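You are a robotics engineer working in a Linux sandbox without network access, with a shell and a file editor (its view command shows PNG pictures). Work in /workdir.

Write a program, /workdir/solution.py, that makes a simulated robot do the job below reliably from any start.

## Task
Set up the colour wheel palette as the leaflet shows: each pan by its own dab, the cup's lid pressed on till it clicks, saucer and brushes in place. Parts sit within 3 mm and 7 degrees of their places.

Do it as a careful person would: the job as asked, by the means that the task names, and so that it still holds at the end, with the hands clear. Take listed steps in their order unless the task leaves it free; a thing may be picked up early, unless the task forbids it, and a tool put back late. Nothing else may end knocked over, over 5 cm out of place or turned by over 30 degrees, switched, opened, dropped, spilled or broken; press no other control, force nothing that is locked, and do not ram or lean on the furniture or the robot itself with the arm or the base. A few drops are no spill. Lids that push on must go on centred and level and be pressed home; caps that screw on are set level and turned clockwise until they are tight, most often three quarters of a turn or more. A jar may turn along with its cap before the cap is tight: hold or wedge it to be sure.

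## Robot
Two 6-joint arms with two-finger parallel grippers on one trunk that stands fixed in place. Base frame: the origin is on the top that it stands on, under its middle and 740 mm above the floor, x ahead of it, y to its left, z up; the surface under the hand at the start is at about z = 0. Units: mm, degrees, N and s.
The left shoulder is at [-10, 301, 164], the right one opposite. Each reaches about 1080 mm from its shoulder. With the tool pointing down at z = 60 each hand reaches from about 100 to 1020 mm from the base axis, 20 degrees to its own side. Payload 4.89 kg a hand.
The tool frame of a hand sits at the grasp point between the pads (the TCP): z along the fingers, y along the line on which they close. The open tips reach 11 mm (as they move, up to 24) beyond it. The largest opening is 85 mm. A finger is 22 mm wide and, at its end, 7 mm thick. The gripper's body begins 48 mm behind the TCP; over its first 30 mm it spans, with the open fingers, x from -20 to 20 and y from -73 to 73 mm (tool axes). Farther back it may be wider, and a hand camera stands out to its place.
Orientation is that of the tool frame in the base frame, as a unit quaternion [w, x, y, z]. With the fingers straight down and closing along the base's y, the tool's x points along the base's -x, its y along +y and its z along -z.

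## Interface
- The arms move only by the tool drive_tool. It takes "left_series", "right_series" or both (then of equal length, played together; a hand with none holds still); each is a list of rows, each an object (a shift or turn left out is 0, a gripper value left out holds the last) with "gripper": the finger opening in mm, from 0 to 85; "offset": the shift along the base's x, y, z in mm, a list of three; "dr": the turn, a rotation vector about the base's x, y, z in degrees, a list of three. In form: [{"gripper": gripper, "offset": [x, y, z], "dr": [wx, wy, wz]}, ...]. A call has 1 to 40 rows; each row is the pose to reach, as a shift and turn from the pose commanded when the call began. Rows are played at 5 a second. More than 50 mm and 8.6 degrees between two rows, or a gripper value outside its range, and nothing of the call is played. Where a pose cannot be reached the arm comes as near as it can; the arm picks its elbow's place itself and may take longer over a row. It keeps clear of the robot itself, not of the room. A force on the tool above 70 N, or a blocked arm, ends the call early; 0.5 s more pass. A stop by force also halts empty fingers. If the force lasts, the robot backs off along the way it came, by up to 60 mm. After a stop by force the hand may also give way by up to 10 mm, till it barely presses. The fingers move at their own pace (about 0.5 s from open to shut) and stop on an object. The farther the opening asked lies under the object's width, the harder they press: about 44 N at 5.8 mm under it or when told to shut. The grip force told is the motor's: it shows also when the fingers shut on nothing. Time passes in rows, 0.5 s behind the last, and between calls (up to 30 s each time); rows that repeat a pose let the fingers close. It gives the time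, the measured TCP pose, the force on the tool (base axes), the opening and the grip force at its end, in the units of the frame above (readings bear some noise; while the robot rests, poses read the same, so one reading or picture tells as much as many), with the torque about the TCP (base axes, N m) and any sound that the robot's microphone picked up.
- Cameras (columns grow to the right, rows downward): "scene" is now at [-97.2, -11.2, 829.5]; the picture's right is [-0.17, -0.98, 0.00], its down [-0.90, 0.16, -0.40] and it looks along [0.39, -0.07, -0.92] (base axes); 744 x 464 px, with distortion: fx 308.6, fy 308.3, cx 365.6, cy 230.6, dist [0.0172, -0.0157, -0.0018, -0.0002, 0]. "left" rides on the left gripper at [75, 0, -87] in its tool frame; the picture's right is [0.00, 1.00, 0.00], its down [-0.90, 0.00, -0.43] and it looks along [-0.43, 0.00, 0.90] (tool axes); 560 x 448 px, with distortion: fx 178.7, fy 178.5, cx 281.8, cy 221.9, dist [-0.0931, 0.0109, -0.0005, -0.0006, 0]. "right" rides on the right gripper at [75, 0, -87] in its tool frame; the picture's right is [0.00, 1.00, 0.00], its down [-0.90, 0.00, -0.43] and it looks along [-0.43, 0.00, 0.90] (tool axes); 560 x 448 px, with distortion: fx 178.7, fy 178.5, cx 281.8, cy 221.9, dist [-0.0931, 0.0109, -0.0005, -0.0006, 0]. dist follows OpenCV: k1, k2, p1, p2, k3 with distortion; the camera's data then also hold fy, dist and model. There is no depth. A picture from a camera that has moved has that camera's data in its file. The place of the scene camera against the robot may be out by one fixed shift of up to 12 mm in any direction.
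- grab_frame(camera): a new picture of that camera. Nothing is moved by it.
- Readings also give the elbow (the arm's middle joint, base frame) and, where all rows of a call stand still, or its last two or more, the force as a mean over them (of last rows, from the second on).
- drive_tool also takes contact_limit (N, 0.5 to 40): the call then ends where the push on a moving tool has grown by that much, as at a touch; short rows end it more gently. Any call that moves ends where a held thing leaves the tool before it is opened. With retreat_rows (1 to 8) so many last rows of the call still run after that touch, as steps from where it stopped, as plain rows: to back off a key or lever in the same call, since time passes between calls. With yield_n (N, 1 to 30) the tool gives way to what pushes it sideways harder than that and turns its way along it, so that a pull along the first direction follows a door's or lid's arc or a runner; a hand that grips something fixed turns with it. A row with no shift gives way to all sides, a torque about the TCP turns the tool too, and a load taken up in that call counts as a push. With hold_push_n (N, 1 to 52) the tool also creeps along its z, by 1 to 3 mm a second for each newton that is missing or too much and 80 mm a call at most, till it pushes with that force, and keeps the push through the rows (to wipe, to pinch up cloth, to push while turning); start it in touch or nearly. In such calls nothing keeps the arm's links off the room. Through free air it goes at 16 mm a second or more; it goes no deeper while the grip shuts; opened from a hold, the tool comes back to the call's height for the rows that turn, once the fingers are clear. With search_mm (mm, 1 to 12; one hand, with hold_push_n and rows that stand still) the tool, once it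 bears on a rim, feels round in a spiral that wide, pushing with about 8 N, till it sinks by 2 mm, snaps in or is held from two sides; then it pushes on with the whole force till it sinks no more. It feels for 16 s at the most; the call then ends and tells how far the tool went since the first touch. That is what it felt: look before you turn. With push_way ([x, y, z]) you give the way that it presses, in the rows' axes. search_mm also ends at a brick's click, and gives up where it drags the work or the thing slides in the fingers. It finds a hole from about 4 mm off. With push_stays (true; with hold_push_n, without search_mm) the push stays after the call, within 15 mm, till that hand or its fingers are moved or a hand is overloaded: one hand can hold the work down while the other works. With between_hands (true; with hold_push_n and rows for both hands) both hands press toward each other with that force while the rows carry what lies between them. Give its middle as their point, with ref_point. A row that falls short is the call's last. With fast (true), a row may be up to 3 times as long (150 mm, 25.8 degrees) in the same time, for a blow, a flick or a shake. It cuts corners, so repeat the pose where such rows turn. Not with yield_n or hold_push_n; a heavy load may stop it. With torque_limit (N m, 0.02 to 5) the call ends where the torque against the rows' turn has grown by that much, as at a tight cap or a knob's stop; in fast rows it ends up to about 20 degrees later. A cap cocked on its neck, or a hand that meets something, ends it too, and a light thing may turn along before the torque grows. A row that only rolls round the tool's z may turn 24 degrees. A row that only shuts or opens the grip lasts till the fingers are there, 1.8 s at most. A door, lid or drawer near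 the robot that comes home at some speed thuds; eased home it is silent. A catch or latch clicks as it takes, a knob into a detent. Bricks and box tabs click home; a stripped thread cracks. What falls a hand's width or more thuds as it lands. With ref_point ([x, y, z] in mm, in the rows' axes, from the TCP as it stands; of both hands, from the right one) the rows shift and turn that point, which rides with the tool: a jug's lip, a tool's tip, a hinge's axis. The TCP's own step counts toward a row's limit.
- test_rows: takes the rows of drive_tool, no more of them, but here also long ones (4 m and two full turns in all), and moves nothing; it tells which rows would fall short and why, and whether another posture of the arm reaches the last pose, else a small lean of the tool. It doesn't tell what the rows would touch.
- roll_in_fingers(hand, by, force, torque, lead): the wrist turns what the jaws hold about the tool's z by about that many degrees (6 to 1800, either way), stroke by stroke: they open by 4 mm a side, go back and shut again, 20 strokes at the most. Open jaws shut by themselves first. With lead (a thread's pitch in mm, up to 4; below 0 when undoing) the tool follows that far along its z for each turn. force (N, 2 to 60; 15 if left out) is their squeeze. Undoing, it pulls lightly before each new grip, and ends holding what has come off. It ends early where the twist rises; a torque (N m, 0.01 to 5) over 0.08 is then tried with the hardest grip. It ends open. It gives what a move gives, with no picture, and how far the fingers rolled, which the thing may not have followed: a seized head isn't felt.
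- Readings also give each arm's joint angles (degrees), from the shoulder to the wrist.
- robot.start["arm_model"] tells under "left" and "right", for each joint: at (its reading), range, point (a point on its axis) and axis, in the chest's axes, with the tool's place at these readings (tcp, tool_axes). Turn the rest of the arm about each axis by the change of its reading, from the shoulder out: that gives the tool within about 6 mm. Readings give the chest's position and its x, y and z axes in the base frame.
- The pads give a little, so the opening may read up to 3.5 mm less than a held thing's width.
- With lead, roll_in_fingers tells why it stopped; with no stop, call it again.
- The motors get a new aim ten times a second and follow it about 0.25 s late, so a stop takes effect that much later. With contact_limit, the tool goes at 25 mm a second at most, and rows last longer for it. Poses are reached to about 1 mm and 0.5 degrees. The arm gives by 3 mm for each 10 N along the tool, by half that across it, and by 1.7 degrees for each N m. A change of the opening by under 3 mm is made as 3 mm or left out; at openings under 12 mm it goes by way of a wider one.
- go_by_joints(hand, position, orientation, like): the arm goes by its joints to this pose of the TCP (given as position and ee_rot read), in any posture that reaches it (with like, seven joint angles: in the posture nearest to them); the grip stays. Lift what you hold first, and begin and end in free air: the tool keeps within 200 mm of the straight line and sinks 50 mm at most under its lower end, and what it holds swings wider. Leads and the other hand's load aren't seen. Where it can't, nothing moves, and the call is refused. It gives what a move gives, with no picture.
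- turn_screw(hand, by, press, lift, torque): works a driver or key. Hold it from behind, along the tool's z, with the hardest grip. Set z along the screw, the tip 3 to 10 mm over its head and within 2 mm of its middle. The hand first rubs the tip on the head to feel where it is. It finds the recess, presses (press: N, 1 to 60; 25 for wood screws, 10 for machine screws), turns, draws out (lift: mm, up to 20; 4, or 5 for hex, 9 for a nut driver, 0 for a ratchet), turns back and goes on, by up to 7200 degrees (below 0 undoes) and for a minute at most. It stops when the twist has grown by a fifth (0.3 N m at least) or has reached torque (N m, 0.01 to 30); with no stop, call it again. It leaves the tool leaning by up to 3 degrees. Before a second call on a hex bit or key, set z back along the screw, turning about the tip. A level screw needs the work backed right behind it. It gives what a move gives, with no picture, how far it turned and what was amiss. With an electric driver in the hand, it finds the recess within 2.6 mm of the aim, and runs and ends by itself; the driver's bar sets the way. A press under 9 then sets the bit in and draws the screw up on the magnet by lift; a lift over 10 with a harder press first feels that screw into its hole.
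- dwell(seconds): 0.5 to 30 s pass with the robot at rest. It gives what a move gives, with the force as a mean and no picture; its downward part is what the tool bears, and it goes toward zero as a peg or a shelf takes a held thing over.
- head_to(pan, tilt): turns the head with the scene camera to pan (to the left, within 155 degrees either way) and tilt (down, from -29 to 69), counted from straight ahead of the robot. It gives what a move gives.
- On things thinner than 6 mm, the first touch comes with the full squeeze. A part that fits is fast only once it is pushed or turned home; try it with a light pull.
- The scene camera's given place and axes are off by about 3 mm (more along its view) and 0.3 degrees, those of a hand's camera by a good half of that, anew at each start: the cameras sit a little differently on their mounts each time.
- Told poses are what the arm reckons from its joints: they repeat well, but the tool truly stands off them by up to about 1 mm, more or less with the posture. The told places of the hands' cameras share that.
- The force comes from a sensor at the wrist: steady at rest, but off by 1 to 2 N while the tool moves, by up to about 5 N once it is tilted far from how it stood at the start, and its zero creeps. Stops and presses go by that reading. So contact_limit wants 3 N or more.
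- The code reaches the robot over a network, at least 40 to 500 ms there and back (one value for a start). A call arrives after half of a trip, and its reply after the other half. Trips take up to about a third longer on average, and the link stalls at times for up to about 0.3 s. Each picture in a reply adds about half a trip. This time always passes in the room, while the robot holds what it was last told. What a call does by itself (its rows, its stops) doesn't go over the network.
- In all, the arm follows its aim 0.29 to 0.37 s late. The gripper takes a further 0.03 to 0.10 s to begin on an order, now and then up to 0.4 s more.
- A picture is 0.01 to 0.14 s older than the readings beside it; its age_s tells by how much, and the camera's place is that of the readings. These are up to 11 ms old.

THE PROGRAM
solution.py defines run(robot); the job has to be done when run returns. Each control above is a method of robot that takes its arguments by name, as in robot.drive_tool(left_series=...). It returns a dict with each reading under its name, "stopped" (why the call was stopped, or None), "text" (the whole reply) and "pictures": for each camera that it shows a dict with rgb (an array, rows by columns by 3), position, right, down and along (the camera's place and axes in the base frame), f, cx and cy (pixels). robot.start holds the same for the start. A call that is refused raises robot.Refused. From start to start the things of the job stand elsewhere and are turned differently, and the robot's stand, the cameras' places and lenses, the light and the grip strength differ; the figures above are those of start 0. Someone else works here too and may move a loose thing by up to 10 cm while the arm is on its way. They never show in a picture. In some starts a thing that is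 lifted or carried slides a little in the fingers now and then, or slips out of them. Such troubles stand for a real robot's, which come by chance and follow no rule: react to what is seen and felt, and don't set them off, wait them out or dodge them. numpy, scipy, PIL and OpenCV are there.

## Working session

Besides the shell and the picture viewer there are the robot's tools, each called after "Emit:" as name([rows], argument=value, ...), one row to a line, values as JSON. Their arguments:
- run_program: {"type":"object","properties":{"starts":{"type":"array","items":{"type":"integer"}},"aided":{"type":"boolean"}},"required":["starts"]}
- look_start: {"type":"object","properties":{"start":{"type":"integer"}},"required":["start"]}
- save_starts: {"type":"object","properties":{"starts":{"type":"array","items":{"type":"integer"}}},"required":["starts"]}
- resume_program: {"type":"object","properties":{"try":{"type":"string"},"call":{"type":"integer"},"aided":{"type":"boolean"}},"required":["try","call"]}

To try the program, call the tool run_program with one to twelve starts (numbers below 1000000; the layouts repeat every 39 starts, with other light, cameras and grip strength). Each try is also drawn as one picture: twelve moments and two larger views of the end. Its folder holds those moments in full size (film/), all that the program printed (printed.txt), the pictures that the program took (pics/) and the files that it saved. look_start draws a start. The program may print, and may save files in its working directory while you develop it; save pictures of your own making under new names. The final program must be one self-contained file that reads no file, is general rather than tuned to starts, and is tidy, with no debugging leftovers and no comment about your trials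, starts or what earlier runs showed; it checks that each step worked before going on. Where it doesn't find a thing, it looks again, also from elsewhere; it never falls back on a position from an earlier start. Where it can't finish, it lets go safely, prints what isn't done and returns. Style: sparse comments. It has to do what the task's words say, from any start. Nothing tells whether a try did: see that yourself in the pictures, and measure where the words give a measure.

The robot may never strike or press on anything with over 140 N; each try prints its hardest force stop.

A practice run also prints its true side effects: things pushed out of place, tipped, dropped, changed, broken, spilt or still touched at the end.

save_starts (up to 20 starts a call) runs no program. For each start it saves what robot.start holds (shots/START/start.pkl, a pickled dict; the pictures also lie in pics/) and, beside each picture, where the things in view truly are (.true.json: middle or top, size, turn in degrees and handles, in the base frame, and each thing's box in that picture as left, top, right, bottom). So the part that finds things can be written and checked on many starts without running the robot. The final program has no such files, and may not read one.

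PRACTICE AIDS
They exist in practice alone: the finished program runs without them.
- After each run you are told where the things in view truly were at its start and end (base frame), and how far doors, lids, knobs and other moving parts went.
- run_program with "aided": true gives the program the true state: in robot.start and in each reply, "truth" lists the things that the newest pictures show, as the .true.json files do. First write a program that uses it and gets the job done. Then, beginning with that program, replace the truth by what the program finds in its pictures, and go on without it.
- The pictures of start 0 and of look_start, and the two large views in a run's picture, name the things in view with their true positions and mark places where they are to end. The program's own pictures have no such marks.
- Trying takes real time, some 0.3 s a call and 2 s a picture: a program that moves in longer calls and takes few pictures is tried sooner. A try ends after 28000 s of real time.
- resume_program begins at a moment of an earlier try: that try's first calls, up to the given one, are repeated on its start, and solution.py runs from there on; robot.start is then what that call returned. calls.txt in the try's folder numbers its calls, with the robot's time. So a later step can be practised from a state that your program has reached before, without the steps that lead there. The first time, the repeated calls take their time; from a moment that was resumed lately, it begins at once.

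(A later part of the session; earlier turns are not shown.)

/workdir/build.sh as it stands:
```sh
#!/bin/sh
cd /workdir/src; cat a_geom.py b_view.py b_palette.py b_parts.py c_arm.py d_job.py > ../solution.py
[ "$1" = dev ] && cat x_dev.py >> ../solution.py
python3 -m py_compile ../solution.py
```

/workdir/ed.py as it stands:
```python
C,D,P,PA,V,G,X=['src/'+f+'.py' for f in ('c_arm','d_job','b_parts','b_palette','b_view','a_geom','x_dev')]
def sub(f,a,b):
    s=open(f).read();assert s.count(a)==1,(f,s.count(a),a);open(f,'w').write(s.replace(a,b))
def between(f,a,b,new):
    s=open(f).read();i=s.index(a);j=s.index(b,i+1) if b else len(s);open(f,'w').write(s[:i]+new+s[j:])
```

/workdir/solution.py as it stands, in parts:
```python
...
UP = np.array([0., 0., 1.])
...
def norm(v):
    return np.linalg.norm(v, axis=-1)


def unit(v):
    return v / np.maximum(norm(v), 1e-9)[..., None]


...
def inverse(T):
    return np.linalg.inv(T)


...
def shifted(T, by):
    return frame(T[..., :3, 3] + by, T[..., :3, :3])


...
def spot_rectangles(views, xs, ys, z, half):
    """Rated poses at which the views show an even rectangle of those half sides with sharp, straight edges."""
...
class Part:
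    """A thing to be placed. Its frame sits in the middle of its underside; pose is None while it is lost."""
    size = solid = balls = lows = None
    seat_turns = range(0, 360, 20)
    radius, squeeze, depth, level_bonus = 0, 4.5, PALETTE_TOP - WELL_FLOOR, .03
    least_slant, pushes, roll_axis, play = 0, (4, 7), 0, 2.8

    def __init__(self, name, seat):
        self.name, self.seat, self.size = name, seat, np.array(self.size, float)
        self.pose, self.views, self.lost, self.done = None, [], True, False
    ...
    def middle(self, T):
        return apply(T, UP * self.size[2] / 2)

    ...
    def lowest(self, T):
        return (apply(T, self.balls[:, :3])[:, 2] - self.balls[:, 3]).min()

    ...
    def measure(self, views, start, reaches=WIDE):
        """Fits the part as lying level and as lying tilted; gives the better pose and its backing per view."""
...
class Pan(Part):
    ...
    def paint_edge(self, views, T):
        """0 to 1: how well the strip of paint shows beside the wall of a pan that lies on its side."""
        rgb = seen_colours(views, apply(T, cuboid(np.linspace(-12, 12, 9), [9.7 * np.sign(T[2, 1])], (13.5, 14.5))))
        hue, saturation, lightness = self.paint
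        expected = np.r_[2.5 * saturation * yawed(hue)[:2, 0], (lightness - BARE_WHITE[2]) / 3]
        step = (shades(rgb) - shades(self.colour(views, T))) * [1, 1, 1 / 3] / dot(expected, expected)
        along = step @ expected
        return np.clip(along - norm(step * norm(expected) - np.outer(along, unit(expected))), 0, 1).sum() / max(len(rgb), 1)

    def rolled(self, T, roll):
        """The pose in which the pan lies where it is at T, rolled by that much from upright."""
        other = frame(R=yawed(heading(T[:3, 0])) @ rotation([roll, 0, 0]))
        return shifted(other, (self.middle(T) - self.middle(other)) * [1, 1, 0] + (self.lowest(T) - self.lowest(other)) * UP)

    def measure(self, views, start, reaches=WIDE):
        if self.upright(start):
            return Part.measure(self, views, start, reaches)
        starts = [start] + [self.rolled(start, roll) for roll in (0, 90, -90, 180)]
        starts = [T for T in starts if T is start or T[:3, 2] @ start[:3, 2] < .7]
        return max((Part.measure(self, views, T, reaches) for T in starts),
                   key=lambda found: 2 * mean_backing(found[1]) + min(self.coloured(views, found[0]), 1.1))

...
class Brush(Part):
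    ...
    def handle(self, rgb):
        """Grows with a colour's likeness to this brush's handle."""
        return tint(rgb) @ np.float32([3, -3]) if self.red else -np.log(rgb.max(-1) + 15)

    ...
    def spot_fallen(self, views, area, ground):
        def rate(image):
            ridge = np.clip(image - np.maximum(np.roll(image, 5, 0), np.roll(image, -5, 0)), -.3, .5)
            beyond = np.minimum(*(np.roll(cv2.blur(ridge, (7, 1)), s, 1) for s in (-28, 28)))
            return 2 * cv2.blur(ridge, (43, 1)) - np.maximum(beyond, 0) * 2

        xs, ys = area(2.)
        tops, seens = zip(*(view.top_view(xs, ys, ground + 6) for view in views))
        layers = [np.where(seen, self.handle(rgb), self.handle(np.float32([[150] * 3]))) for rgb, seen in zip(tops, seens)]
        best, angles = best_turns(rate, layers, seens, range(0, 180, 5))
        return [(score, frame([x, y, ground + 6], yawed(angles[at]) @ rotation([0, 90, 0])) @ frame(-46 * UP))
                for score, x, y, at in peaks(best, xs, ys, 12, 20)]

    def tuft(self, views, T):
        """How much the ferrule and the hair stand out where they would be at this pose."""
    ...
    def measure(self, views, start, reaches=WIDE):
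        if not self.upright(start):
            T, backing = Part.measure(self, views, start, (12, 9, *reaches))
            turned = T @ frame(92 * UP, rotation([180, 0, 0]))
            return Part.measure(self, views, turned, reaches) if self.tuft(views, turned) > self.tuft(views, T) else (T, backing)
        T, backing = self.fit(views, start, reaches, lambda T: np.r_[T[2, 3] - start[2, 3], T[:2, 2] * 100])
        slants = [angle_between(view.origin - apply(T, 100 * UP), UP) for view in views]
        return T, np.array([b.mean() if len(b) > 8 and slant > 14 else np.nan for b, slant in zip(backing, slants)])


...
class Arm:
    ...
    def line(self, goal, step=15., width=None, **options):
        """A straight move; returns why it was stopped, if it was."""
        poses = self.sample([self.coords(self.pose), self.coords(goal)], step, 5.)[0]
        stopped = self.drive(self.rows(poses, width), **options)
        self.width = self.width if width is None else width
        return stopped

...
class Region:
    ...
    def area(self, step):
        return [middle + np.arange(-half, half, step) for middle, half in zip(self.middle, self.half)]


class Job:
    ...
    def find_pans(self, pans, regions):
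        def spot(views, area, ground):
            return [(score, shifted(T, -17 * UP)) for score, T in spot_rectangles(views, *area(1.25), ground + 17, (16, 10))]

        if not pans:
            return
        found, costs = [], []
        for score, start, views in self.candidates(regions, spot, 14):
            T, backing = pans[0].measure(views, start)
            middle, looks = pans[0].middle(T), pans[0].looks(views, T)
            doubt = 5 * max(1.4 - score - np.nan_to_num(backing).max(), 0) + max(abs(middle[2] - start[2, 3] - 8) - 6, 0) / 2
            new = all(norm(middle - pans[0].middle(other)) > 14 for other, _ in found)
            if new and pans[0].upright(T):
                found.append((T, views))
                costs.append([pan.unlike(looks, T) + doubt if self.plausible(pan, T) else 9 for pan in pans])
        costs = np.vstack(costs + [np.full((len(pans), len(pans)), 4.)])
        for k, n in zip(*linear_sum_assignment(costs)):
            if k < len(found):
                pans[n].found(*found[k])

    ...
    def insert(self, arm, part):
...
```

```bash
cd /workdir && awk 'NR>330 {printf "%4d %s\n", NR, $0}' src/d_job.py
```

```text
 331     def pick(self, part):
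 332         """Takes the part up; returns the arm, and whether the grip will do to set the part in its place."""
 333         arm, grip, *_ = next(self.grip_choices(part))
 334         views = self.look_across(arm, part, back(part.pose @ grip, part.above))
 335         if views:
 336             self.observe(part, part.views + views)
 337         for _ in range(4):
 338             arm, grip, width, direct = self.reach_for(part)
 339             views.append(arm.look())
 340             self.observe(part, views if len(views) > 1 else part.views + views)
 341             shift, turn = arm.off(back(part.pose @ grip, part.above))
 342             if shift < 4 and turn < 6:
 343                 break
 344         else:
 345             part.lost = True
 346             raise Trouble('the looks at it do not agree')
 347         part.views, goal = views, part.pose @ grip
 348         part.tried_grips.append(grip)
 349         arm.settle(back(goal, part.above - 4))
 350         arm.line(goal, 6, contact_limit=6)
 351         if arm.off(goal)[0] > 4.5:
 352             raise Trouble('the fingers met something')
 353         arm.fingers(width - part.squeeze)
 354         if not width - part.squeeze + .7 < arm.reading('opening') < width + 3:
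 355             opening = arm.reading('opening')
 356             part.missed()
 357             arm.fingers(max(opening, width) + 10)
 358             raise Trouble(f'the grip missed ({opening} mm)')
 359         grip = inverse(part.pose) @ arm.pose
 360         if isinstance(part, Brush):
 361             self.holders += part.holder()
 362         arm.take(part, grip)
 363         if arm.line(shifted(arm.pose, (part.depth + 22) * UP), 12):
 364             raise Trouble('stopped while lifting')
 365         arm.check_hold()
 366         return arm, direct
 367 
 368     def carry_over(self, arm, part):
 369         """Brings the part over its place and returns the turn about its axis with which it is to go in."""
 370         seats = self.seat_poses(arm, part, arm.grip, arm.width)
 371         costs = [max(7 - room, 0) / 1.5 + abs(arm.coords(T)[3] - arm.coords(arm.pose)[3]) / 90 for room, T in seats]
 372         for k in [k for k in np.argsort(costs) if seats[k][0] > 1][:5]:
 373             try:
 374                 arm.travel(shifted(seats[k][1], (part.depth + 22) * UP))
 375             except NoWay:
 376                 continue
 377             if arm.reaches(np.array([shifted(seats[k][1], d * UP) for d in (20, 10, 0)])):
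 378                 return frame(R=yawed(part.seat_turns[k]))
 379         raise NoWay('its place cannot be reached with this grip')
 380 
 381     def measure_in_hand(self, arm, view):
 382         """Corrects the grip by where the picture shows the held part."""
 383         part, tool = arm.held, view.tool
 384         start = tool @ inverse(arm.grip)
 385         play, swivel, reaches = [4, .5, .7], [.5, 2, .5], NARROW
 386         if isinstance(part, Brush):
 387             if angle_between(start[:3, 2], -tool[:3, 2]) < 24:
 388                 return
 389             play, swivel, reaches = [.3, .3, .3], [.5, 8, .5], (10, *WIDE)
 390 
 391         def prior(T):
 392             shift = (part.middle(T) - part.middle(start)) @ tool[:3, :3]
 393             return np.r_[shift / play, rotvec(T[:3, :3] @ start[:3, :3].T) @ tool[:3, :3] / swivel]
 394 
 395         T, backing = part.fit([view], start, reaches, prior)
 396         if len(backing[0]) > 8 and backing[0].mean() > .45:
 397             arm.take(part, inverse(T) @ tool)
 398 
 399     def insert(self, arm, part):
 400         turn = self.carry_over(arm, part)
 401         view = arm.look()
 402         if not self.track_palette(arm, view):
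 403             turn = self.carry_over(arm, part)
 404         for spiral in (4, 8):
 405             arm.check_hold()
 406             self.measure_in_hand(arm, view)
 407             goal = self.seat(part) @ turn @ arm.grip
 408             arm.settle(shifted(goal, (part.depth + 6) * UP))
 409             if self.lower(arm, part, goal, spiral):
 410                 return
 411             arm.line(shifted(goal, (part.depth + 22) * UP))
 412             view = arm.look()
 413             self.place_palette([view], self.palette_coords())
 414         raise Trouble('it does not go in')
 415 
 416     def lower(self, arm, part, goal, spiral):
 417         """Lowers the held part by touch; where it bears on a rim, feels round for the way in."""
 418         def is_in(slack):
 419             return arm.pose[2, 3] < goal[2, 3] + part.depth * slack or (part is self.lid and self.clicked)
 420 
 421         for force in part.pushes:
 422             arm.line(shifted(arm.pose, (goal[2, 3] - 4 - arm.pose[2, 3]) * UP), 1.5, contact_limit=force)
 423             arm.check_hold()
 424             if is_in(.55 if part is self.lid else .3):
 425                 return True
 426         arm.drive([{'offset': [0, 0, 0]}] * 2, hold_push_n=8, search_mm=spiral, push_way=[0, 0, -1])
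 427         return is_in(.55)
 428 
 429     def withdraw(self, arm, part):
 430         """Opens the fingers and backs away from the part."""
 431         arm.let_go(arm.width + 7)
 432         arm.line(back(arm.pose, part.above + 4), 12, contact_limit=15)
 433 
 434     def press_lid(self, arm):
 435         """Presses on the lid with both fingertips."""
 436         width = 32.
 437         top = apply(self.seat(self.lid), UP * (self.lid.size[2] + fingertip(width)))
 438         goal = tool_pose([*top, arm.coords(arm.pose)[3], 0, 0])
 439         arm.line(shifted(goal, 16 * UP))
 440         arm.fingers(width)
 441         arm.line(shifted(goal, -4 * UP), 1.5, contact_limit=4)
 442         touch = arm.pose
 443         for depth, force in ((18, 34), (24, 40)):
 444             arm.line(shifted(touch, -depth * UP), 1., contact_limit=force)
 445             arm.line(shifted(touch, 2 * UP))
 446             if self.clicked:
 447                 break
 448         arm.line(shifted(goal, 20 * UP))
 449         arm.fingers(65)
 450 
 451     def set_aside(self, arm):
 452         """Puts the held part down on free table, as nearly upright as the hand can."""
 453         part, blocks = arm.held, self.blocks()
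 454         yaw, lean = (a.ravel() for a in np.meshgrid(range(-180, 180, 30), range(-70, 71, 5)))
 455         lying = frame(R=yawed(yaw) @ rotation(np.outer(lean, [0, 1, 0])) @ DOWN) @ inverse(arm.grip)
 456         cost = np.array([part.awkward(T) for T in lying]) + abs(lean) / 20
 457         lying[:, :3, 3] = [-part.middle(T) * [1, 1, 0] - part.lowest(T) * UP + T[:3, 3] for T in lying]
 458         spots = [np.array([x, self.middle_y + arm.side * y, 0]) for x in (490, 540) for y in (390, 440)]
 459         for spot in sorted(spots, key=lambda p: -min(block_distance(p, blocks), 70))[:3]:
 460             tools = shifted(lying, spot) @ arm.grip
 461             room = arm.clearance(shifted(tools, 7 * UP), blocks, arm.width + 7, np.zeros((0, 4)))
 462             total = cost + np.maximum(14 - room, 0) / 4 + norm(rotvec(tools[:, :3, :3] @ arm.pose[:3, :3].T)) / 90
 463             for k in [k for k in np.argsort(total) if room[k] > 3.5][:4]:
 464                 try:
 465                     arm.travel(shifted(tools[k], 22 * UP))
 466                 except NoWay:
 467                     continue
 468                 arm.line(shifted(tools[k], -4 * UP), 1.5, contact_limit=4)
 469                 self.withdraw(arm, part)
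 470                 part.pose = part.levelled(part.pose)
 471                 part.pose = shifted(part.pose, (spot[2] - part.lowest(part.pose)) * UP)
 472                 return
 473         raise Trouble('there is nowhere to put it down')
 474 
 475     def at_seat(self, part, view):
 476         """A quick check: does this one view agree closely with the part being in its place?"""
 477         seat = self.seat(part)
 478         T, backing = part.fit([view], seat, NARROW, lambda T: np.r_[T[2, 3] - seat[2, 3], T[:2, 2] * 50] * 3)
 479         return (len(backing[0]) > 8 and backing[0].mean() > .5 and norm((T - seat)[:2, 3]) < part.play / 2
 480                 and part.twist(T, seat) < 4 and part.coloured([view], T) > .5)
 481 
 482     def examine(self, part, views):
 483         """Measures the part near its place from several sides, and notes whether it is in it."""
 484         seat = self.seat(part)
 485         T, backing = part.measure(views, seat)
 486         x, y, z = part.middle(T) - part.middle(seat)
 487         part.lost = not (np.nanmax(np.r_[backing, 0]) > .33 and part.coloured(views, T) > .5 and z > -5)
 488         part.done = (not part.lost and norm([x, y, max(z, z / -2)]) < part.play
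 489                      and part.tilt(T) < 11 and part.twist(T, seat) < 7)
 490         part.pose, part.views = (seat if part.done or part.lost else T), list(views)
 491 
 492     def confirm(self, arm, part):
 493         """Checks from two sides, and in doubt from a third, that the part is in its place."""
 494         views = [arm.look()]
 495         for _ in range(2):
 496             part.pose = self.seat(part)
 497             views += self.look_across(arm, part, *(view.tool for view in views))
 498             self.place_palette(views, self.palette_coords())
 499             self.examine(part, views)
 500             if part.done:
 501                 return
 502 
 503     def inspect(self, part):
 504         """Brings a hand's camera close to the part's place and checks it."""
 505         part.pose = self.seat(part)
 506         for arm in self.arms_for(part):
 507             self.park(arm.other)
 508             if self.look_across(arm, part, arm.pose):
 509                 return self.confirm(arm, part)
 510 
 511     def compare_pans(self, views):
 512         """Judges the paints in the wells against each other, and notes pans that are in another one's well."""
 513         pans = [part for part in self.parts if isinstance(part, Pan) and part.done]
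 514         looks = [pan.looks(views, self.seat(pan)) for pan in pans]
 515         costs = np.array([[min(mismatch(seen, pan.paint, .27), 5) ** 2 for pan in pans] for seen in looks], ndmin=2)
 516         for well, k in zip(*linear_sum_assignment(costs - 2 * np.eye(len(pans)))):
 517             if well != k:
 518                 pans[k].found(self.seat(pans[well]), views)
 519                 pans[k].done = False
 520 
 521     def review(self):
 522         """Looks all placed parts over once more."""
 523         arm = min(self.arms, key=lambda arm: norm((arm.pose - self.palette)[:2, 3]))
 524         self.park(arm.other)
 525         views = self.circle_palette(arm)
 526         if views:
 527             self.track_palette(arm, views[-1])
 528             self.place_palette(views, self.palette_coords())
 529             self.compare_pans(views)
 530         for part in self.parts:
 531             covered = part is self.cup and self.clicked
 532             if part.done and not covered and not any(self.at_seat(part, view) for view in views):
 533                 self.inspect(part)
 534 
 535     def in_the_way(self, part):
 536         """Loose parts that lie where this one is to go."""
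 537         points = apply(self.seat(part), part.balls[:, :3])
 538         return [other for other in self.parts if not (other is part or other.lost or other.done)
 539                 and block_distance(points, other.blocks()).min() < 0]
 540 
 541     def place(self, part):
 542         """One try at bringing the part to its place, or a step nearer to it."""
 543         if part.lost:
 544             self.search(part)
 545         if part is not self.lid and norm(part.middle(part.pose) - part.middle(self.seat(part))) < 5:
 546             self.inspect(part)
 547         if part.done or part.lost:
 548             return
 549         for other in self.in_the_way(part):
 550             self.set_aside(self.pick(other)[0])
 551         arm, direct = self.pick(part)
 552         if not direct:
 553             return self.set_aside(arm)
 554         self.insert(arm, part)
 555         self.withdraw(arm, part)
 556         if part is self.lid:
 557             self.press_lid(arm)
 558         self.confirm(arm, part)
 559         if part is self.lid and not self.clicked:
 560             part.done = False
 561             raise Trouble('it did not click')
 562 
 563     def put_down(self, arm):
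 564         try:
 565             self.set_aside(arm)
 566         except Trouble:
 567             if arm.held:
 568                 arm.line(shifted(arm.pose, -(arm.held.lowest(arm.pose @ inverse(arm.grip)) + 3) * UP), 6, contact_limit=5)
 569                 self.withdraw(arm, arm.held)
 570 
 571     def recover(self):
 572         """After a failed step: puts down what is held and gets the fingers clear."""
 573         for arm in self.arms:
 574             try:
 575                 if arm.holds():
 576                     self.put_down(arm)
 577                 elif arm.held:
 578                     arm.held.lost = True
 579                     arm.let_go(arm.width + 7)
 580                 if arm.pose[2, 3] < 110:
 581                     arm.line(back(arm.pose, 40), contact_limit=15)
 582             except Trouble as trouble:
 583                 print(f'{arm.name} hand: {trouble}')
 584 
 585     def attempt(self, what, step, *args):
 586         """Runs the step; returns what went wrong in it, if anything did."""
 587         try:
 588             step(*args)
 589         except (Trouble, ValueError, IndexError, cv2.error) as trouble:
 590             print(f'{what}: {trouble}')
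 591             self.recover()
 592             return trouble
 593 
 594     def wants_work(self, part):
 595         return not part.done and (part is not self.lid or (self.cup.done and not self.clicked))
 596 
 597     def persist(self, part):
 598         """Keeps trying to place the part, unless it turns out twice that it cannot be found or reached."""
 599         dead_ends = 0
 600         for _ in range(7):
 601             if self.wants_work(part) and dead_ends < 2:
 602                 dead_ends += isinstance(self.attempt(part.name, self.place, part), NoWay)
 603 
 604     def work(self):
 605         self.find_palette()
 606         self.rise()
 607         for variant in range(3):
 608             if not self.attempt('survey', self.survey, self.arms, variant):
 609                 break
 610         for _ in range(3):
 611             for part in self.parts:
 612                 self.persist(part)
 613             self.attempt('last look', self.review)
 614             if not any(self.wants_work(part) for part in self.parts):
 615                 break
 616         for arm in self.arms:
 617             self.attempt(arm.name + ' hand', self.park, arm)
 618 
 619 
 620 def run(robot):
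 621     job = Job(robot)
 622     job.attempt('stopped', job.work)
 623     undone = [part.name for part in job.parts if not part.done]
 624     print('Not done: ' + ', '.join(undone) if undone else 'Everything is in its place.')
```

```bash
cd /workdir && cat > /tmp/e1.py <<'EOF'
import sys; sys.path.insert(0,'/workdir')
from ed import *
sub(P,"""        return np.clip(along - norm(step * norm(expected) - np.outer(along, unit(expected))), 0, 1).sum() / max(len(rgb), 1)
""","""        across = norm(step * norm(expected) - np.outer(along, unit(expected)))
        return np.clip(along - across, 0, 1).sum() / max(len(rgb), 1)
""")
sub(P,"""        return shifted(other, (self.middle(T) - self.middle(other)) * [1, 1, 0] + (self.lowest(T) - self.lowest(other)) * UP)
""","""        aside = (self.middle(T) - self.middle(other)) * [1, 1, 0]
        return shifted(other, aside + (self.lowest(T) - self.lowest(other)) * UP)
""")
sub(P,"""        layers = [np.where(seen, self.handle(rgb), self.handle(np.float32([[150] * 3]))) for rgb, seen in zip(tops, seens)]
""","""        plain = self.handle(np.float32([[150] * 3]))
        layers = [np.where(seen, self.handle(rgb), plain) for rgb, seen in zip(tops, seens)]
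""")
sub(P,"""            return Part.measure(self, views, turned, reaches) if self.tuft(views, turned) > self.tuft(views, T) else (T, backing)
""","""            if self.tuft(views, turned) > self.tuft(views, T):
                return Part.measure(self, views, turned, reaches)
            return T, backing
""")
sub(P,"""Its frame sits in the middle of its underside; pose is None while it is lost.""","""Its frame sits in the middle of its underside; pose is where it was last known to be.""")
sub(D,"""            return [(score, shifted(T, -17 * UP)) for score, T in spot_rectangles(views, *area(1.25), ground + 17, (16, 10))]
""","""            tops = spot_rectangles(views, *area(1.25), ground + 17, (16, 10))
            return [(score, shifted(T, -17 * UP)) for score, T in tops]
""")
sub(D,"""            doubt = 5 * max(1.4 - score - np.nan_to_num(backing).max(), 0) + max(abs(middle[2] - start[2, 3] - 8) - 6, 0) / 2
""","""            doubt = (5 * max(1.4 - score - np.nan_to_num(backing).max(), 0)
                     + max(abs(middle[2] - start[2, 3] - 8) - 6, 0) / 2)
""")
sub(D,"""                arm.line(shifted(arm.pose, -(arm.held.lowest(arm.pose @ inverse(arm.grip)) + 3) * UP), 6, contact_limit=5)
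""","""                height = arm.held.lowest(arm.pose @ inverse(arm.grip))
                arm.line(shifted(arm.pose, -(height + 3) * UP), 6, contact_limit=5)
""")
EOF
python3 /tmp/e1.py && ./build.sh && awk 'length>120 {print FILENAME": "FNR": "$0}' solution.py; python3 -m pyflakes solution.py 2>/dev/null; wc -l solution.py; md5sum solution.py; cp solution.py tmp/solution_v2.py; ls runs | tail -5
```

```text
1694 solution.py
7fa625e567509eb303a40ded646f555f  solution.py
025_start30
025_start33
025_start34
025_start37
025_start38
```

Emit:
run_program(starts=[117,118,119,120,121,122,124,126,127,128], aided=false)

```text
start 117: the program ran to its end; ended at 887 s after 654 calls; force stops 0; side effects: none; picture: runs/026_start117/film.png
truly, at the start (base frame, mm): colour wheel palette middle [226.0, -9.0, 18.0], turned -1.0 degrees; orange paint pan middle [178.0, 287.0, 12.0], turned -69.0 degrees; black paint pan middle [188.0, 211.0, 14.0], turned -74.0 degrees; green paint pan middle [260.0, 332.0, 14.0], turned -49.0 degrees; pink paint pan middle [314.0, 292.0, 14.0], turned -154.0 degrees; grey paint pan middle [307.0, 163.0, 8.0], turned -5.0 degrees; red paint pan middle [215.0, -206.0, 11.0], turned 0.0 degrees; teal paint pan middle [171.0, -291.0, 11.0], turned -107.0 degrees; brown paint pan middle [187.0, -422.0, 14.0], turned -23.0 degrees; yellow paint pan middle [301.0, -208.0, 12.0], turned 101.0 degrees; purple paint pan middle [246.0, -331.0, 14.0], turned -68.0 degrees; beige paint pan middle [293.0, -437.0, 11.0], turned 168.0 degrees; wash brush middle [362.0, -332.0, 76.0], turned -90.0 degrees; quill brush middle [362.0, -394.0, 76.0], turned -90.0 degrees; water cup middle [412.0, 261.0, 27.0], turned -38.0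 degrees; glazed saucer middle [376.0, -267.0, 15.0], turned 77.0 degrees
truly, at the end (base frame, mm): colour wheel palette middle [224.0, -11.0, 18.0], turned -1.0 degrees; blue paint pan middle [271.0, -74.0, 17.0], turned 119.0 degrees; orange paint pan middle [273.0, 50.0, 17.0], turned -121.0 degrees; black paint pan middle [175.0, 26.0, 17.0], turned -31.0 degrees; green paint pan middle [199.0, -73.0, 17.0], turned -121.0 degrees; pink paint pan middle [308.0, -12.0, 17.0], turned 179.0 degrees; grey paint pan middle [201.0, 51.0, 17.0], turned -61.0 degrees; red paint pan middle [298.0, 23.0, 17.0], turned 29.0 degrees; teal paint pan middle [235.0, -83.0, 17.0], turned -91.0 degrees; brown paint pan middle [164.0, -10.0, 17.0], turned -1.0 degrees; yellow paint pan middle [237.0, 60.0, 17.0], turned 89.0 degrees; purple paint pan middle [298.0, -48.0, 17.0], turned -31.0 degrees; beige paint pan middle [173.0, -46.0, 17.0], turned -151.0 degrees; wash brush middle [360.0, 20.0, 79.0], turned -91.0 degrees; quill brush middle [359.0, -47.0, 79.0], turned -91.0 degrees; water cup middle [236.0, -12.0, 31.0], turned -39.0 degrees
purple pan: it is not where it was
beige pan: it does not go in
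brown pan: the fingers met something
brown pan: its place cannot be reached with this grip
Everything is in its place.

start 118: the program ran to its end; ended at 704 s after 536 calls; force stops 0; side effects: none; picture: runs/026_start118/film.png
truly, at the start (base frame, mm): colour wheel palette middle [302.0, -20.0, 18.0], turned -90.0 degrees; blue paint pan middle [207.0, 335.0, 14.0], turned 179.0 degrees; orange paint pan middle [188.0, 265.0, 14.0], turned 178.0 degrees; black paint pan middle [184.0, 213.0, 14.0], turned -28.0 degrees; green paint pan middle [257.0, 345.0, 14.0], turned 170.0 degrees; pink paint pan middle [300.0, 277.0, 14.0], turned 126.0 degrees; grey paint pan middle [248.0, 164.0, 11.0], turned -6.0 degrees; red paint pan middle [181.0, -208.0, 12.0], turned -81.0 degrees; teal paint pan middle [175.0, -315.0, 12.0], turned -138.0 degrees; brown paint pan middle [184.0, -418.0, 14.0], turned -80.0 degrees; yellow paint pan middle [324.0, -236.0, 14.0], turned 44.0 degrees; purple paint pan middle [287.0, -320.0, 14.0], turned -9.0 degrees; beige paint pan middle [307.0, -439.0, 11.0], turned -24.0 degrees; wash brush middle [362.0, -332.0, 76.0], turned -90.0 degrees; quill brush middle [362.0, -394.0, 76.0], turned -90.0 degrees; water cup middle [411.0, 231.0, 27.0], turned -64.0 degrees
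truly, at the end (base frame, mm): colour wheel palette middle [302.0, -22.0, 18.0], turned -91.0 degrees; blue paint pan middle [240.0, -69.0, 17.0], turned 29.0 degrees; orange paint pan middle [364.0, -70.0, 17.0], turned 150.0 degrees; black paint pan middle [339.0, 29.0, 17.0], turned -121.0 degrees; green paint pan middle [240.0, 4.0, 17.0], turned 149.0 degrees; pink paint pan middle [301.0, -105.0, 17.0], turned 90.0 degrees; grey paint pan middle [365.0, 2.0, 17.0], turned 30.0 degrees; red paint pan middle [337.0, -96.0, 17.0], turned -61.0 degrees; teal paint pan middle [230.0, -33.0, 17.0], turned 180.0 degrees; brown paint pan middle [303.0, 38.0, 17.0], turned -90.0 degrees; yellow paint pan middle [374.0, -34.0, 17.0], turned -1.0 degrees; purple paint pan middle [266.0, -96.0, 17.0], turned 60.0 degrees; beige paint pan middle [267.0, 29.0, 17.0], turned 119.0 degrees; wash brush middle [334.0, -158.0, 79.0], turned -80.0 degrees; quill brush middle [268.0, -157.0, 79.0], turned -61.0 degrees; water cup middle [302.0, -33.0, 31.0], turned -52.0 degrees
Everything is in its place.

start 119: the program ran to its end; ended at 849 s after 584 calls; force stops 0; side effects: none; picture: runs/026_start119/film.png
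truly, at the start (base frame, mm): colour wheel palette middle [301.0, -119.0, 18.0], turned -80.0 degrees; blue paint pan middle [177.0, 299.0, 8.0], turned 53.0 degrees; orange paint pan middle [217.0, 180.0, 14.0], turned 2.0 degrees; black paint pan middle [217.0, 112.0, 14.0], turned 12.0 degrees; green paint pan middle [281.0, 280.0, 14.0], turned 158.0 degrees; pink paint pan middle [323.0, 226.0, 14.0], turned -51.0 degrees; grey paint pan middle [317.0, 99.0, 14.0], turned 122.0 degrees; red paint pan middle [189.0, -347.0, 14.0], turned -158.0 degrees; teal paint pan middle [217.0, -420.0, 14.0], turned -12.0 degrees; brown paint pan middle [218.0, -508.0, 14.0], turned -50.0 degrees; yellow paint pan middle [267.0, -344.0, 14.0], turned 132.0 degrees; purple paint pan middle [272.0, -456.0, 14.0], turned -98.0 degrees; beige paint pan middle [339.0, -538.0, 11.0], turned 15.0 degrees; wash brush middle [362.0, -432.0, 76.0], turned -90.0 degrees; quill brush middle [362.0, -494.0, 76.0], turned -90.0 degrees; water cup middle [397.0, 131.0, 28.0], turned 28.0 degrees
truly, at the end (base frame, mm): colour wheel palette middle [298.0, -121.0, 18.0], turned -80.0 degrees; blue paint pan middle [246.0, -178.0, 17.0], turned -140.0 degrees; orange paint pan middle [368.0, -156.0, 17.0], turned -20.0 degrees; black paint pan middle [326.0, -64.0, 17.0], turned 70.0 degrees; green paint pan middle [233.0, -107.0, 17.0], turned 160.0 degrees; pink paint pan middle [313.0, -202.0, 17.0], turned 100.0 degrees; grey paint pan middle [355.0, -86.0, 17.0], turned 40.0 degrees; red paint pan middle [346.0, -187.0, 17.0], turned -50.0 degrees; teal paint pan middle [230.0, -144.0, 17.0], turned 9.0 degrees; brown paint pan middle [288.0, -61.0, 17.0], turned -80.0 degrees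; yellow paint pan middle [371.0, -120.0, 17.0], turned -170.0 degrees; purple paint pan middle [276.0, -199.0, 17.0], turned -110.0 degrees; beige paint pan middle [254.0, -77.0, 17.0], turned 130.0 degrees; wash brush middle [355.0, -248.0, 79.0], turned -90.0 degrees; quill brush middle [289.0, -259.0, 79.0], turned -49.0 degrees; water cup middle [300.0, -133.0, 31.0], turned 26.0 degrees
Everything is in its place.

start 120: the program ran to its end; ended at 778 s after 565 calls; force stops 0; side effects: none; picture: runs/026_start120/film.png
truly, at the start (base frame, mm): colour wheel palette middle [328.0, -28.0, 18.0], turned -91.0 degrees; blue paint pan middle [180.0, 338.0, 14.0], turned -143.0 degrees; orange paint pan middle [192.0, 254.0, 14.0], turned -139.0 degrees; black paint pan middle [236.0, 182.0, 14.0], turned 126.0 degrees; green paint pan middle [276.0, 374.0, 14.0], turned -56.0 degrees; pink paint pan middle [282.0, 282.0, 14.0], turned 4.0 degrees; grey paint pan middle [289.0, 214.0, 14.0], turned 9.0 degrees; red paint pan middle [185.0, -229.0, 14.0], turned -121.0 degrees; teal paint pan middle [214.0, -324.0, 14.0], turned -8.0 degrees; brown paint pan middle [219.0, -392.0, 14.0], turned 6.0 degrees; yellow paint pan middle [243.0, -277.0, 14.0], turned -10.0 degrees; purple paint pan middle [299.0, -329.0, 14.0], turned 76.0 degrees; beige paint pan middle [278.0, -430.0, 13.0], turned 100.0 degrees; wash brush middle [360.0, -327.0, 76.0], turned -86.0 degrees; quill brush middle [364.0, -389.0, 76.0], turned -86.0 degrees; water cup middle [365.0, 255.0, 28.0], turned -105.0 degrees
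truly, at the end (base frame, mm): colour wheel palette middle [327.0, -28.0, 18.0], turned -90.0 degrees; blue paint pan middle [264.0, -75.0, 17.0], turned 30.0 degrees; orange paint pan middle [389.0, -76.0, 17.0], turned 150.0 degrees; black paint pan middle [363.0, 23.0, 17.0], turned 59.0 degrees; green paint pan middle [264.0, -2.0, 17.0], turned -30.0 degrees; pink paint pan middle [326.0, -111.0, 17.0], turned -91.0 degrees; grey paint pan middle [390.0, -3.0, 17.0], turned 30.0 degrees; red paint pan middle [363.0, -101.0, 17.0], turned -60.0 degrees; teal paint pan middle [254.0, -39.0, 17.0], turned 0.0 degrees; brown paint pan middle [327.0, 33.0, 17.0], turned -91.0 degrees; yellow paint pan middle [399.0, -39.0, 17.0], turned 0.0 degrees; purple paint pan middle [291.0, -101.0, 17.0], turned -120.0 degrees; beige paint pan middle [291.0, 23.0, 17.0], turned 120.0 degrees; wash brush middle [360.0, -163.0, 79.0], turned -75.0 degrees; quill brush middle [294.0, -163.0, 79.0], turned -76.0 degrees; water cup middle [327.0, -38.0, 31.0], turned -95.0 degrees
Everything is in its place.

start 121: the program ran to its end; ended at 769 s after 541 calls; force stops 0; side effects: none; picture: runs/026_start121/film.png
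truly, at the start (base frame, mm): colour wheel palette middle [309.0, -87.0, 18.0], turned -88.0 degrees; blue paint pan middle [221.0, 339.0, 12.0], turned 97.0 degrees; orange paint pan middle [185.0, 247.0, 14.0], turned -132.0 degrees; black paint pan middle [179.0, 176.0, 14.0], turned 69.0 degrees; green paint pan middle [280.0, 290.0, 14.0], turned -16.0 degrees; pink paint pan middle [332.0, 191.0, 14.0], turned 93.0 degrees; grey paint pan middle [324.0, 134.0, 14.0], turned -80.0 degrees; red paint pan middle [244.0, -346.0, 14.0], turned -102.0 degrees; teal paint pan middle [233.0, -410.0, 14.0], turned -121.0 degrees; brown paint pan middle [211.0, -482.0, 14.0], turned 130.0 degrees; yellow paint pan middle [300.0, -333.0, 14.0], turned 20.0 degrees; purple paint pan middle [293.0, -385.0, 14.0], turned 0.0 degrees; beige paint pan middle [303.0, -452.0, 14.0], turned 19.0 degrees; wash brush middle [369.0, -385.0, 76.0], turned -81.0 degrees; quill brush middle [378.0, -446.0, 76.0], turned -81.0 degrees; water cup middle [382.0, 117.0, 28.0], turned 7.0 degrees
truly, at the end (base frame, mm): colour wheel palette middle [310.0, -89.0, 18.0], turned -89.0 degrees; blue paint pan middle [248.0, -137.0, 17.0], turned -148.0 degrees; orange paint pan middle [373.0, -134.0, 17.0], turned 151.0 degrees; black paint pan middle [345.0, -37.0, 17.0], turned 61.0 degrees; green paint pan middle [247.0, -66.0, 17.0], turned -29.0 degrees; pink paint pan middle [312.0, -172.0, 17.0], turned 92.0 degrees; grey paint pan middle [371.0, -63.0, 17.0], turned -149.0 degrees; red paint pan middle [348.0, -161.0, 17.0], turned -58.0 degrees; teal paint pan middle [238.0, -102.0, 17.0], turned 1.0 degrees; brown paint pan middle [308.0, -29.0, 17.0], turned -88.0 degrees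; yellow paint pan middle [382.0, -98.0, 17.0], turned 2.0 degrees; purple paint pan middle [275.0, -163.0, 17.0], turned 61.0 degrees; beige paint pan middle [272.0, -39.0, 17.0], turned -59.0 degrees; wash brush middle [346.0, -223.0, 79.0], turned -89.0 degrees; quill brush middle [279.0, -224.0, 79.0], turned -50.0 degrees; water cup middle [309.0, -100.0, 31.0], turned -2.0 degrees
Everything is in its place.

start 122: the program ran to its end; ended at 888 s after 594 calls; force stops 0; side effects: none; picture: runs/026_start122/film.png
truly, at the start (base frame, mm): colour wheel palette middle [316.0, -18.0, 18.0], turned -91.0 degrees; blue paint pan middle [212.0, 390.0, 13.0], turned -41.0 degrees; orange paint pan middle [178.0, 252.0, 13.0], turned -25.0 degrees; black paint pan middle [237.0, 224.0, 14.0], turned 158.0 degrees; green paint pan middle [259.0, 330.0, 14.0], turned -54.0 degrees; pink paint pan middle [287.0, 280.0, 14.0], turned -1.0 degrees; grey paint pan middle [287.0, 212.0, 14.0], turned 4.0 degrees; red paint pan middle [197.0, -213.0, 8.0], turned -142.0 degrees; teal paint pan middle [214.0, -342.0, 14.0], turned -16.0 degrees; brown paint pan middle [233.0, -414.0, 14.0], turned 89.0 degrees; yellow paint pan middle [272.0, -295.0, 14.0], turned 79.0 degrees; purple paint pan middle [316.0, -343.0, 14.0], turned -36.0 degrees; beige paint pan middle [280.0, -415.0, 14.0], turned 7.0 degrees; wash brush middle [358.0, -364.0, 76.0], turned -94.0 degrees; quill brush middle [354.0, -426.0, 76.0], turned -94.0 degrees; water cup middle [379.0, 196.0, 28.0], turned 5.0 degrees
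truly, at the end (base frame, mm): colour wheel palette middle [320.0, -22.0, 18.0], turned -91.0 degrees; blue paint pan middle [257.0, -69.0, 17.0], turned 29.0 degrees; orange paint pan middle [382.0, -72.0, 17.0], turned 149.0 degrees; black paint pan middle [358.0, 27.0, 17.0], turned 59.0 degrees; green paint pan middle [259.0, 3.0, 17.0], turned -31.0 degrees; pink paint pan middle [318.0, -106.0, 17.0], turned -92.0 degrees; grey paint pan middle [384.0, 0.0, 17.0], turned 29.0 degrees; red paint pan middle [354.0, -97.0, 17.0], turned -61.0 degrees; teal paint pan middle [249.0, -32.0, 17.0], turned -1.0 degrees; brown paint pan middle [322.0, 38.0, 17.0], turned 88.0 degrees; yellow paint pan middle [393.0, -36.0, 17.0], turned -1.0 degrees; purple paint pan middle [283.0, -95.0, 17.0], turned 59.0 degrees; beige paint pan middle [286.0, 29.0, 17.0], turned 119.0 degrees; wash brush middle [351.0, -159.0, 79.0], turned -85.0 degrees; quill brush middle [285.0, -157.0, 79.0], turned -66.0 degrees; water cup middle [320.0, -33.0, 31.0], turned 13.0 degrees
Everything is in its place.

start 124: the program ran to its end; ended at 753 s after 595 calls; force stops 0; side effects: none; picture: runs/026_start124/film.png
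truly, at the start (base frame, mm): colour wheel palette middle [302.0, -20.0, 18.0], turned -90.0 degrees; blue paint pan middle [207.0, 335.0, 14.0], turned 178.0 degrees; orange paint pan middle [247.0, 283.0, 14.0], turned 2.0 degrees; black paint pan middle [214.0, 223.0, 14.0], turned 9.0 degrees; green paint pan middle [292.0, 401.0, 12.0], turned -124.0 degrees; pink paint pan middle [332.0, 275.0, 14.0], turned 74.0 degrees; grey paint pan middle [284.0, 219.0, 14.0], turned 0.0 degrees; red paint pan middle [217.0, -252.0, 14.0], turned 1.0 degrees; teal paint pan middle [168.0, -334.0, 11.0], turned 89.0 degrees; brown paint pan middle [216.0, -419.0, 14.0], turned 19.0 degrees; yellow paint pan middle [308.0, -246.0, 14.0], turned 67.0 degrees; purple paint pan middle [240.0, -316.0, 14.0], turned 25.0 degrees; beige paint pan middle [287.0, -388.0, 14.0], turned 11.0 degrees; wash brush middle [362.0, -332.0, 76.0], turned -90.0 degrees; quill brush middle [362.0, -394.0, 76.0], turned -90.0 degrees; water cup middle [369.0, 184.0, 28.0], turned -57.0 degrees
truly, at the end (base frame, mm): colour wheel palette middle [302.0, -22.0, 18.0], turned -89.0 degrees; blue paint pan middle [240.0, -70.0, 17.0], turned 31.0 degrees; orange paint pan middle [365.0, -69.0, 17.0], turned -29.0 degrees; black paint pan middle [338.0, 29.0, 17.0], turned -119.0 degrees; green paint pan middle [239.0, 2.0, 17.0], turned 150.0 degrees; pink paint pan middle [303.0, -106.0, 17.0], turned -89.0 degrees; grey paint pan middle [364.0, 3.0, 17.0], turned 31.0 degrees; red paint pan middle [339.0, -95.0, 17.0], turned 120.0 degrees; teal paint pan middle [230.0, -34.0, 17.0], turned 0.0 degrees; brown paint pan middle [301.0, 39.0, 17.0], turned -90.0 degrees; yellow paint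 pan middle [375.0, -32.0, 17.0], turned 1.0 degrees; purple paint pan middle [267.0, -96.0, 17.0], turned 61.0 degrees; beige paint pan middle [266.0, 28.0, 17.0], turned 120.0 degrees; wash brush middle [337.0, -157.0, 79.0], turned -99.0 degrees; quill brush middle [271.0, -157.0, 79.0], turned -67.0 degrees; water cup middle [302.0, -33.0, 31.0], turned -66.0 degrees
teal pan: it does not go in
Everything is in its place.

start 126: the program ran to its end; ended at 870 s after 611 calls; force stops 0; side effects: none; picture: runs/026_start126/film.png
truly, at the start (base frame, mm): colour wheel palette middle [244.0, -31.0, 18.0], turned 13.0 degrees; blue paint pan middle [180.0, 366.0, 14.0], turned -101.0 degrees; orange paint pan middle [223.0, 282.0, 14.0], turned -35.0 degrees; black paint pan middle [222.0, 203.0, 14.0], turned 98.0 degrees; green paint pan middle [275.0, 370.0, 14.0], turned -11.0 degrees; pink paint pan middle [277.0, 302.0, 14.0], turned 0.0 degrees; grey paint pan middle [283.0, 255.0, 14.0], turned 5.0 degrees; red paint pan middle [174.0, -221.0, 12.0], turned -29.0 degrees; teal paint pan middle [174.0, -344.0, 12.0], turned 39.0 degrees; brown paint pan middle [185.0, -405.0, 14.0], turned 53.0 degrees; yellow paint pan middle [338.0, -264.0, 14.0], turned -45.0 degrees; purple paint pan middle [271.0, -325.0, 14.0], turned 107.0 degrees; beige paint pan middle [288.0, -439.0, 11.0], turned -59.0 degrees; wash brush middle [362.0, -332.0, 76.0], turned -90.0 degrees; quill brush middle [362.0, -394.0, 76.0], turned -90.0 degrees; water cup middle [359.0, 271.0, 28.0], turned -16.0 degrees
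truly, at the end (base frame, mm): colour wheel palette middle [243.0, -31.0, 18.0], turned 13.0 degrees; blue paint pan middle [304.0, -81.0, 17.0], turned 132.0 degrees; orange paint pan middle [275.0, 40.0, 17.0], turned -107.0 degrees; black paint pan middle [186.0, -7.0, 17.0], turned 163.0 degrees; green paint pan middle [234.0, -98.0, 17.0], turned 73.0 degrees; pink paint pan middle [324.0, -13.0, 17.0], turned 13.0 degrees; grey paint pan middle [206.0, 24.0, 17.0], turned -48.0 degrees; red paint pan middle [307.0, 20.0, 17.0], turned 43.0 degrees; teal paint pan middle [270.0, -99.0, 17.0], turned -77.0 degrees; brown paint pan middle [184.0, -45.0, 17.0], turned 13.0 degrees; yellow paint pan middle [239.0, 42.0, 17.0], turned 103.0 degrees; purple paint pan middle [323.0, -50.0, 17.0], turned 163.0 degrees; beige paint pan middle [202.0, -78.0, 17.0], turned 43.0 degrees; wash brush middle [368.0, 31.0, 79.0], turned -97.0 degrees; quill brush middle [383.0, -33.0, 79.0], turned -37.0 degrees; water cup middle [255.0, -28.0, 31.0], turned -23.0 degrees
Everything is in its place.

start 127: the program ran to its end; ended at 770 s after 571 calls; force stops 0; side effects: none; picture: runs/026_start127/film.png
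truly, at the start (base frame, mm): colour wheel palette middle [318.0, -27.0, 18.0], turned -89.0 degrees; orange paint pan middle [237.0, 289.0, 14.0], turned -164.0 degrees; black paint pan middle [215.0, 219.0, 14.0], turned 8.0 degrees; green paint pan middle [278.0, 366.0, 14.0], turned -149.0 degrees; pink paint pan middle [349.0, 328.0, 14.0], turned 173.0 degrees; grey paint pan middle [328.0, 245.0, 14.0], turned 33.0 degrees; red paint pan middle [214.0, -224.0, 14.0], turned -173.0 degrees; teal paint pan middle [172.0, -350.0, 11.0], turned -100.0 degrees; brown paint pan middle [214.0, -420.0, 14.0], turned 89.0 degrees; yellow paint pan middle [310.0, -237.0, 14.0], turned 93.0 degrees; purple paint pan middle [307.0, -298.0, 14.0], turned -148.0 degrees; beige paint pan middle [288.0, -417.0, 14.0], turned -142.0 degrees; wash brush middle [362.0, -332.0, 76.0], turned -90.0 degrees; quill brush middle [362.0, -394.0, 76.0], turned -90.0 degrees; water cup middle [415.0, 257.0, 26.0], turned -4.0 degrees; glazed saucer middle [376.0, -266.0, 15.0], turned 175.0 degrees
truly, at the end (base frame, mm): colour wheel palette middle [318.0, -27.0, 18.0], turned -89.0 degrees; blue paint pan middle [256.0, -76.0, 17.0], turned 31.0 degrees; orange paint pan middle [380.0, -73.0, 17.0], turned 151.0 degrees; black paint pan middle [353.0, 24.0, 17.0], turned -119.0 degrees; green paint pan middle [255.0, -3.0, 17.0], turned 150.0 degrees; pink paint pan middle [319.0, -111.0, 17.0], turned 90.0 degrees; grey paint pan middle [380.0, -2.0, 17.0], turned 31.0 degrees; red paint pan middle [354.0, -100.0, 17.0], turned -59.0 degrees; teal paint pan middle [246.0, -40.0, 17.0], turned 1.0 degrees; brown paint pan middle [317.0, 33.0, 17.0], turned 91.0 degrees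; yellow paint pan middle [390.0, -37.0, 17.0], turned -179.0 degrees; purple paint pan middle [283.0, -101.0, 17.0], turned -119.0 degrees; beige paint pan middle [281.0, 23.0, 17.0], turned -60.0 degrees; wash brush middle [353.0, -162.0, 79.0], turned -99.0 degrees; quill brush middle [287.0, -163.0, 79.0], turned -59.0 degrees; water cup middle [317.0, -39.0, 31.0], turned -14.0 degrees
teal pan: it is not where it was
Everything is in its place.

start 128: the program ran to its end; ended at 677 s after 542 calls; force stops 0; side effects: none; picture: runs/026_start128/film.png
truly, at the start (base frame, mm): colour wheel palette middle [318.0, -109.0, 18.0], turned -89.0 degrees; blue paint pan middle [207.0, 282.0, 14.0], turned 152.0 degrees; orange paint pan middle [215.0, 186.0, 14.0], turned 2.0 degrees; black paint pan middle [229.0, 102.0, 14.0], turned -67.0 degrees; green paint pan middle [266.0, 231.0, 14.0], turned 162.0 degrees; pink paint pan middle [285.0, 186.0, 14.0], turned -1.0 degrees; grey paint pan middle [285.0, 118.0, 14.0], turned 4.0 degrees; red paint pan middle [246.0, -305.0, 11.0], turned 170.0 degrees; teal paint pan middle [211.0, -449.0, 14.0], turned 112.0 degrees; brown paint pan middle [173.0, -509.0, 12.0], turned -14.0 degrees; yellow paint pan middle [287.0, -352.0, 14.0], turned -8.0 degrees; purple paint pan middle [301.0, -405.0, 14.0], turned -144.0 degrees; beige paint pan middle [326.0, -510.0, 14.0], turned -113.0 degrees; wash brush middle [362.0, -432.0, 76.0], turned -90.0 degrees; quill brush middle [362.0, -494.0, 76.0], turned -90.0 degrees; water cup middle [395.0, 170.0, 28.0], turned 46.0 degrees
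truly, at the end (base frame, mm): colour wheel palette middle [316.0, -109.0, 18.0], turned -88.0 degrees; blue paint pan middle [256.0, -159.0, 17.0], turned -148.0 degrees; orange paint pan middle [380.0, -153.0, 17.0], turned -28.0 degrees; black paint pan middle [350.0, -57.0, 17.0], turned -118.0 degrees; green paint pan middle [253.0, -87.0, 17.0], turned 152.0 degrees; pink paint pan middle [319.0, -192.0, 17.0], turned -87.0 degrees; grey paint pan middle [377.0, -82.0, 17.0], turned 32.0 degrees; red paint pan middle [354.0, -181.0, 17.0], turned 122.0 degrees; teal paint pan middle [245.0, -123.0, 17.0], turned -178.0 degrees; brown paint pan middle [314.0, -48.0, 17.0], turned -88.0 degrees; yellow paint pan middle [388.0, -117.0, 17.0], turned 3.0 degrees; purple paint pan middle [283.0, -184.0, 17.0], turned -118.0 degrees; beige paint pan middle [278.0, -60.0, 17.0], turned -58.0 degrees; wash brush middle [354.0, -242.0, 79.0], turned -97.0 degrees; quill brush middle [288.0, -245.0, 79.0], turned -38.0 degrees; water cup middle [315.0, -120.0, 31.0], turned 38.0 degrees
Everything is in its place.
```

```bash
cd /workdir && ls runs/026_start117 runs/026_start117/film; ls runs/026_start117/pics | tail -4; grep -n -i -E "heard|snap|click" runs/026_start117/calls.txt | head; head -c 600 runs/026_start117/calls.txt; cat runs/026_start117/printed.txt
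```

```text
runs/026_start117:
calls.txt
film
film.png
pics
printed.txt
solution.py

runs/026_start117/film:
00_0s.png
01_37s.png
02_67s.png
03_108s.png
04_154s.png
05_190s.png
06_278s.png
07_364s.png
08_506s.png
09_698s.png
10_775s.png
11_887s.png
701_right.json
701_right.png
704_right.json
704_right.png
1 1.4 s drive_tool
2 2.6 s drive_tool
3 2.8 s test_rows
4 6.4 s drive_tool
5 6.6 s test_rows
6 8.9 s drive_tool
7 9.0 s grab_frame
8 9.2 s test_rows
9 11.9 s drive_tool
10 12.1 s grab_frame
11 12.2 s test_rows
12 15.5 s drive_tool
13 15.6 s grab_frame
14 15.7 s test_rows
15 19.0 s drive_tool
16 19.1 s grab_frame
17 19.3 s test_rows
18 24.6 s drive_tool
19 26.7 s drive_tool
20 26.8 s grab_frame
21 27.0 s test_rows
22 30.5 s drive_tool
23 30.6 s grab_frame
24 30.7 s test_rows
25 33.4 s drive_tool
26 33.5 s grab_frame
27 33.6 s test_rows
28 36.9 s drive_tool
29 37.0 s grab_frame
30 37.2 s test_ropurple pan: it is not where it was
beige pan: it does not go in
brown pan: the fingers met something
brown pan: its place cannot be reached with this grip
Everything is in its place.
```

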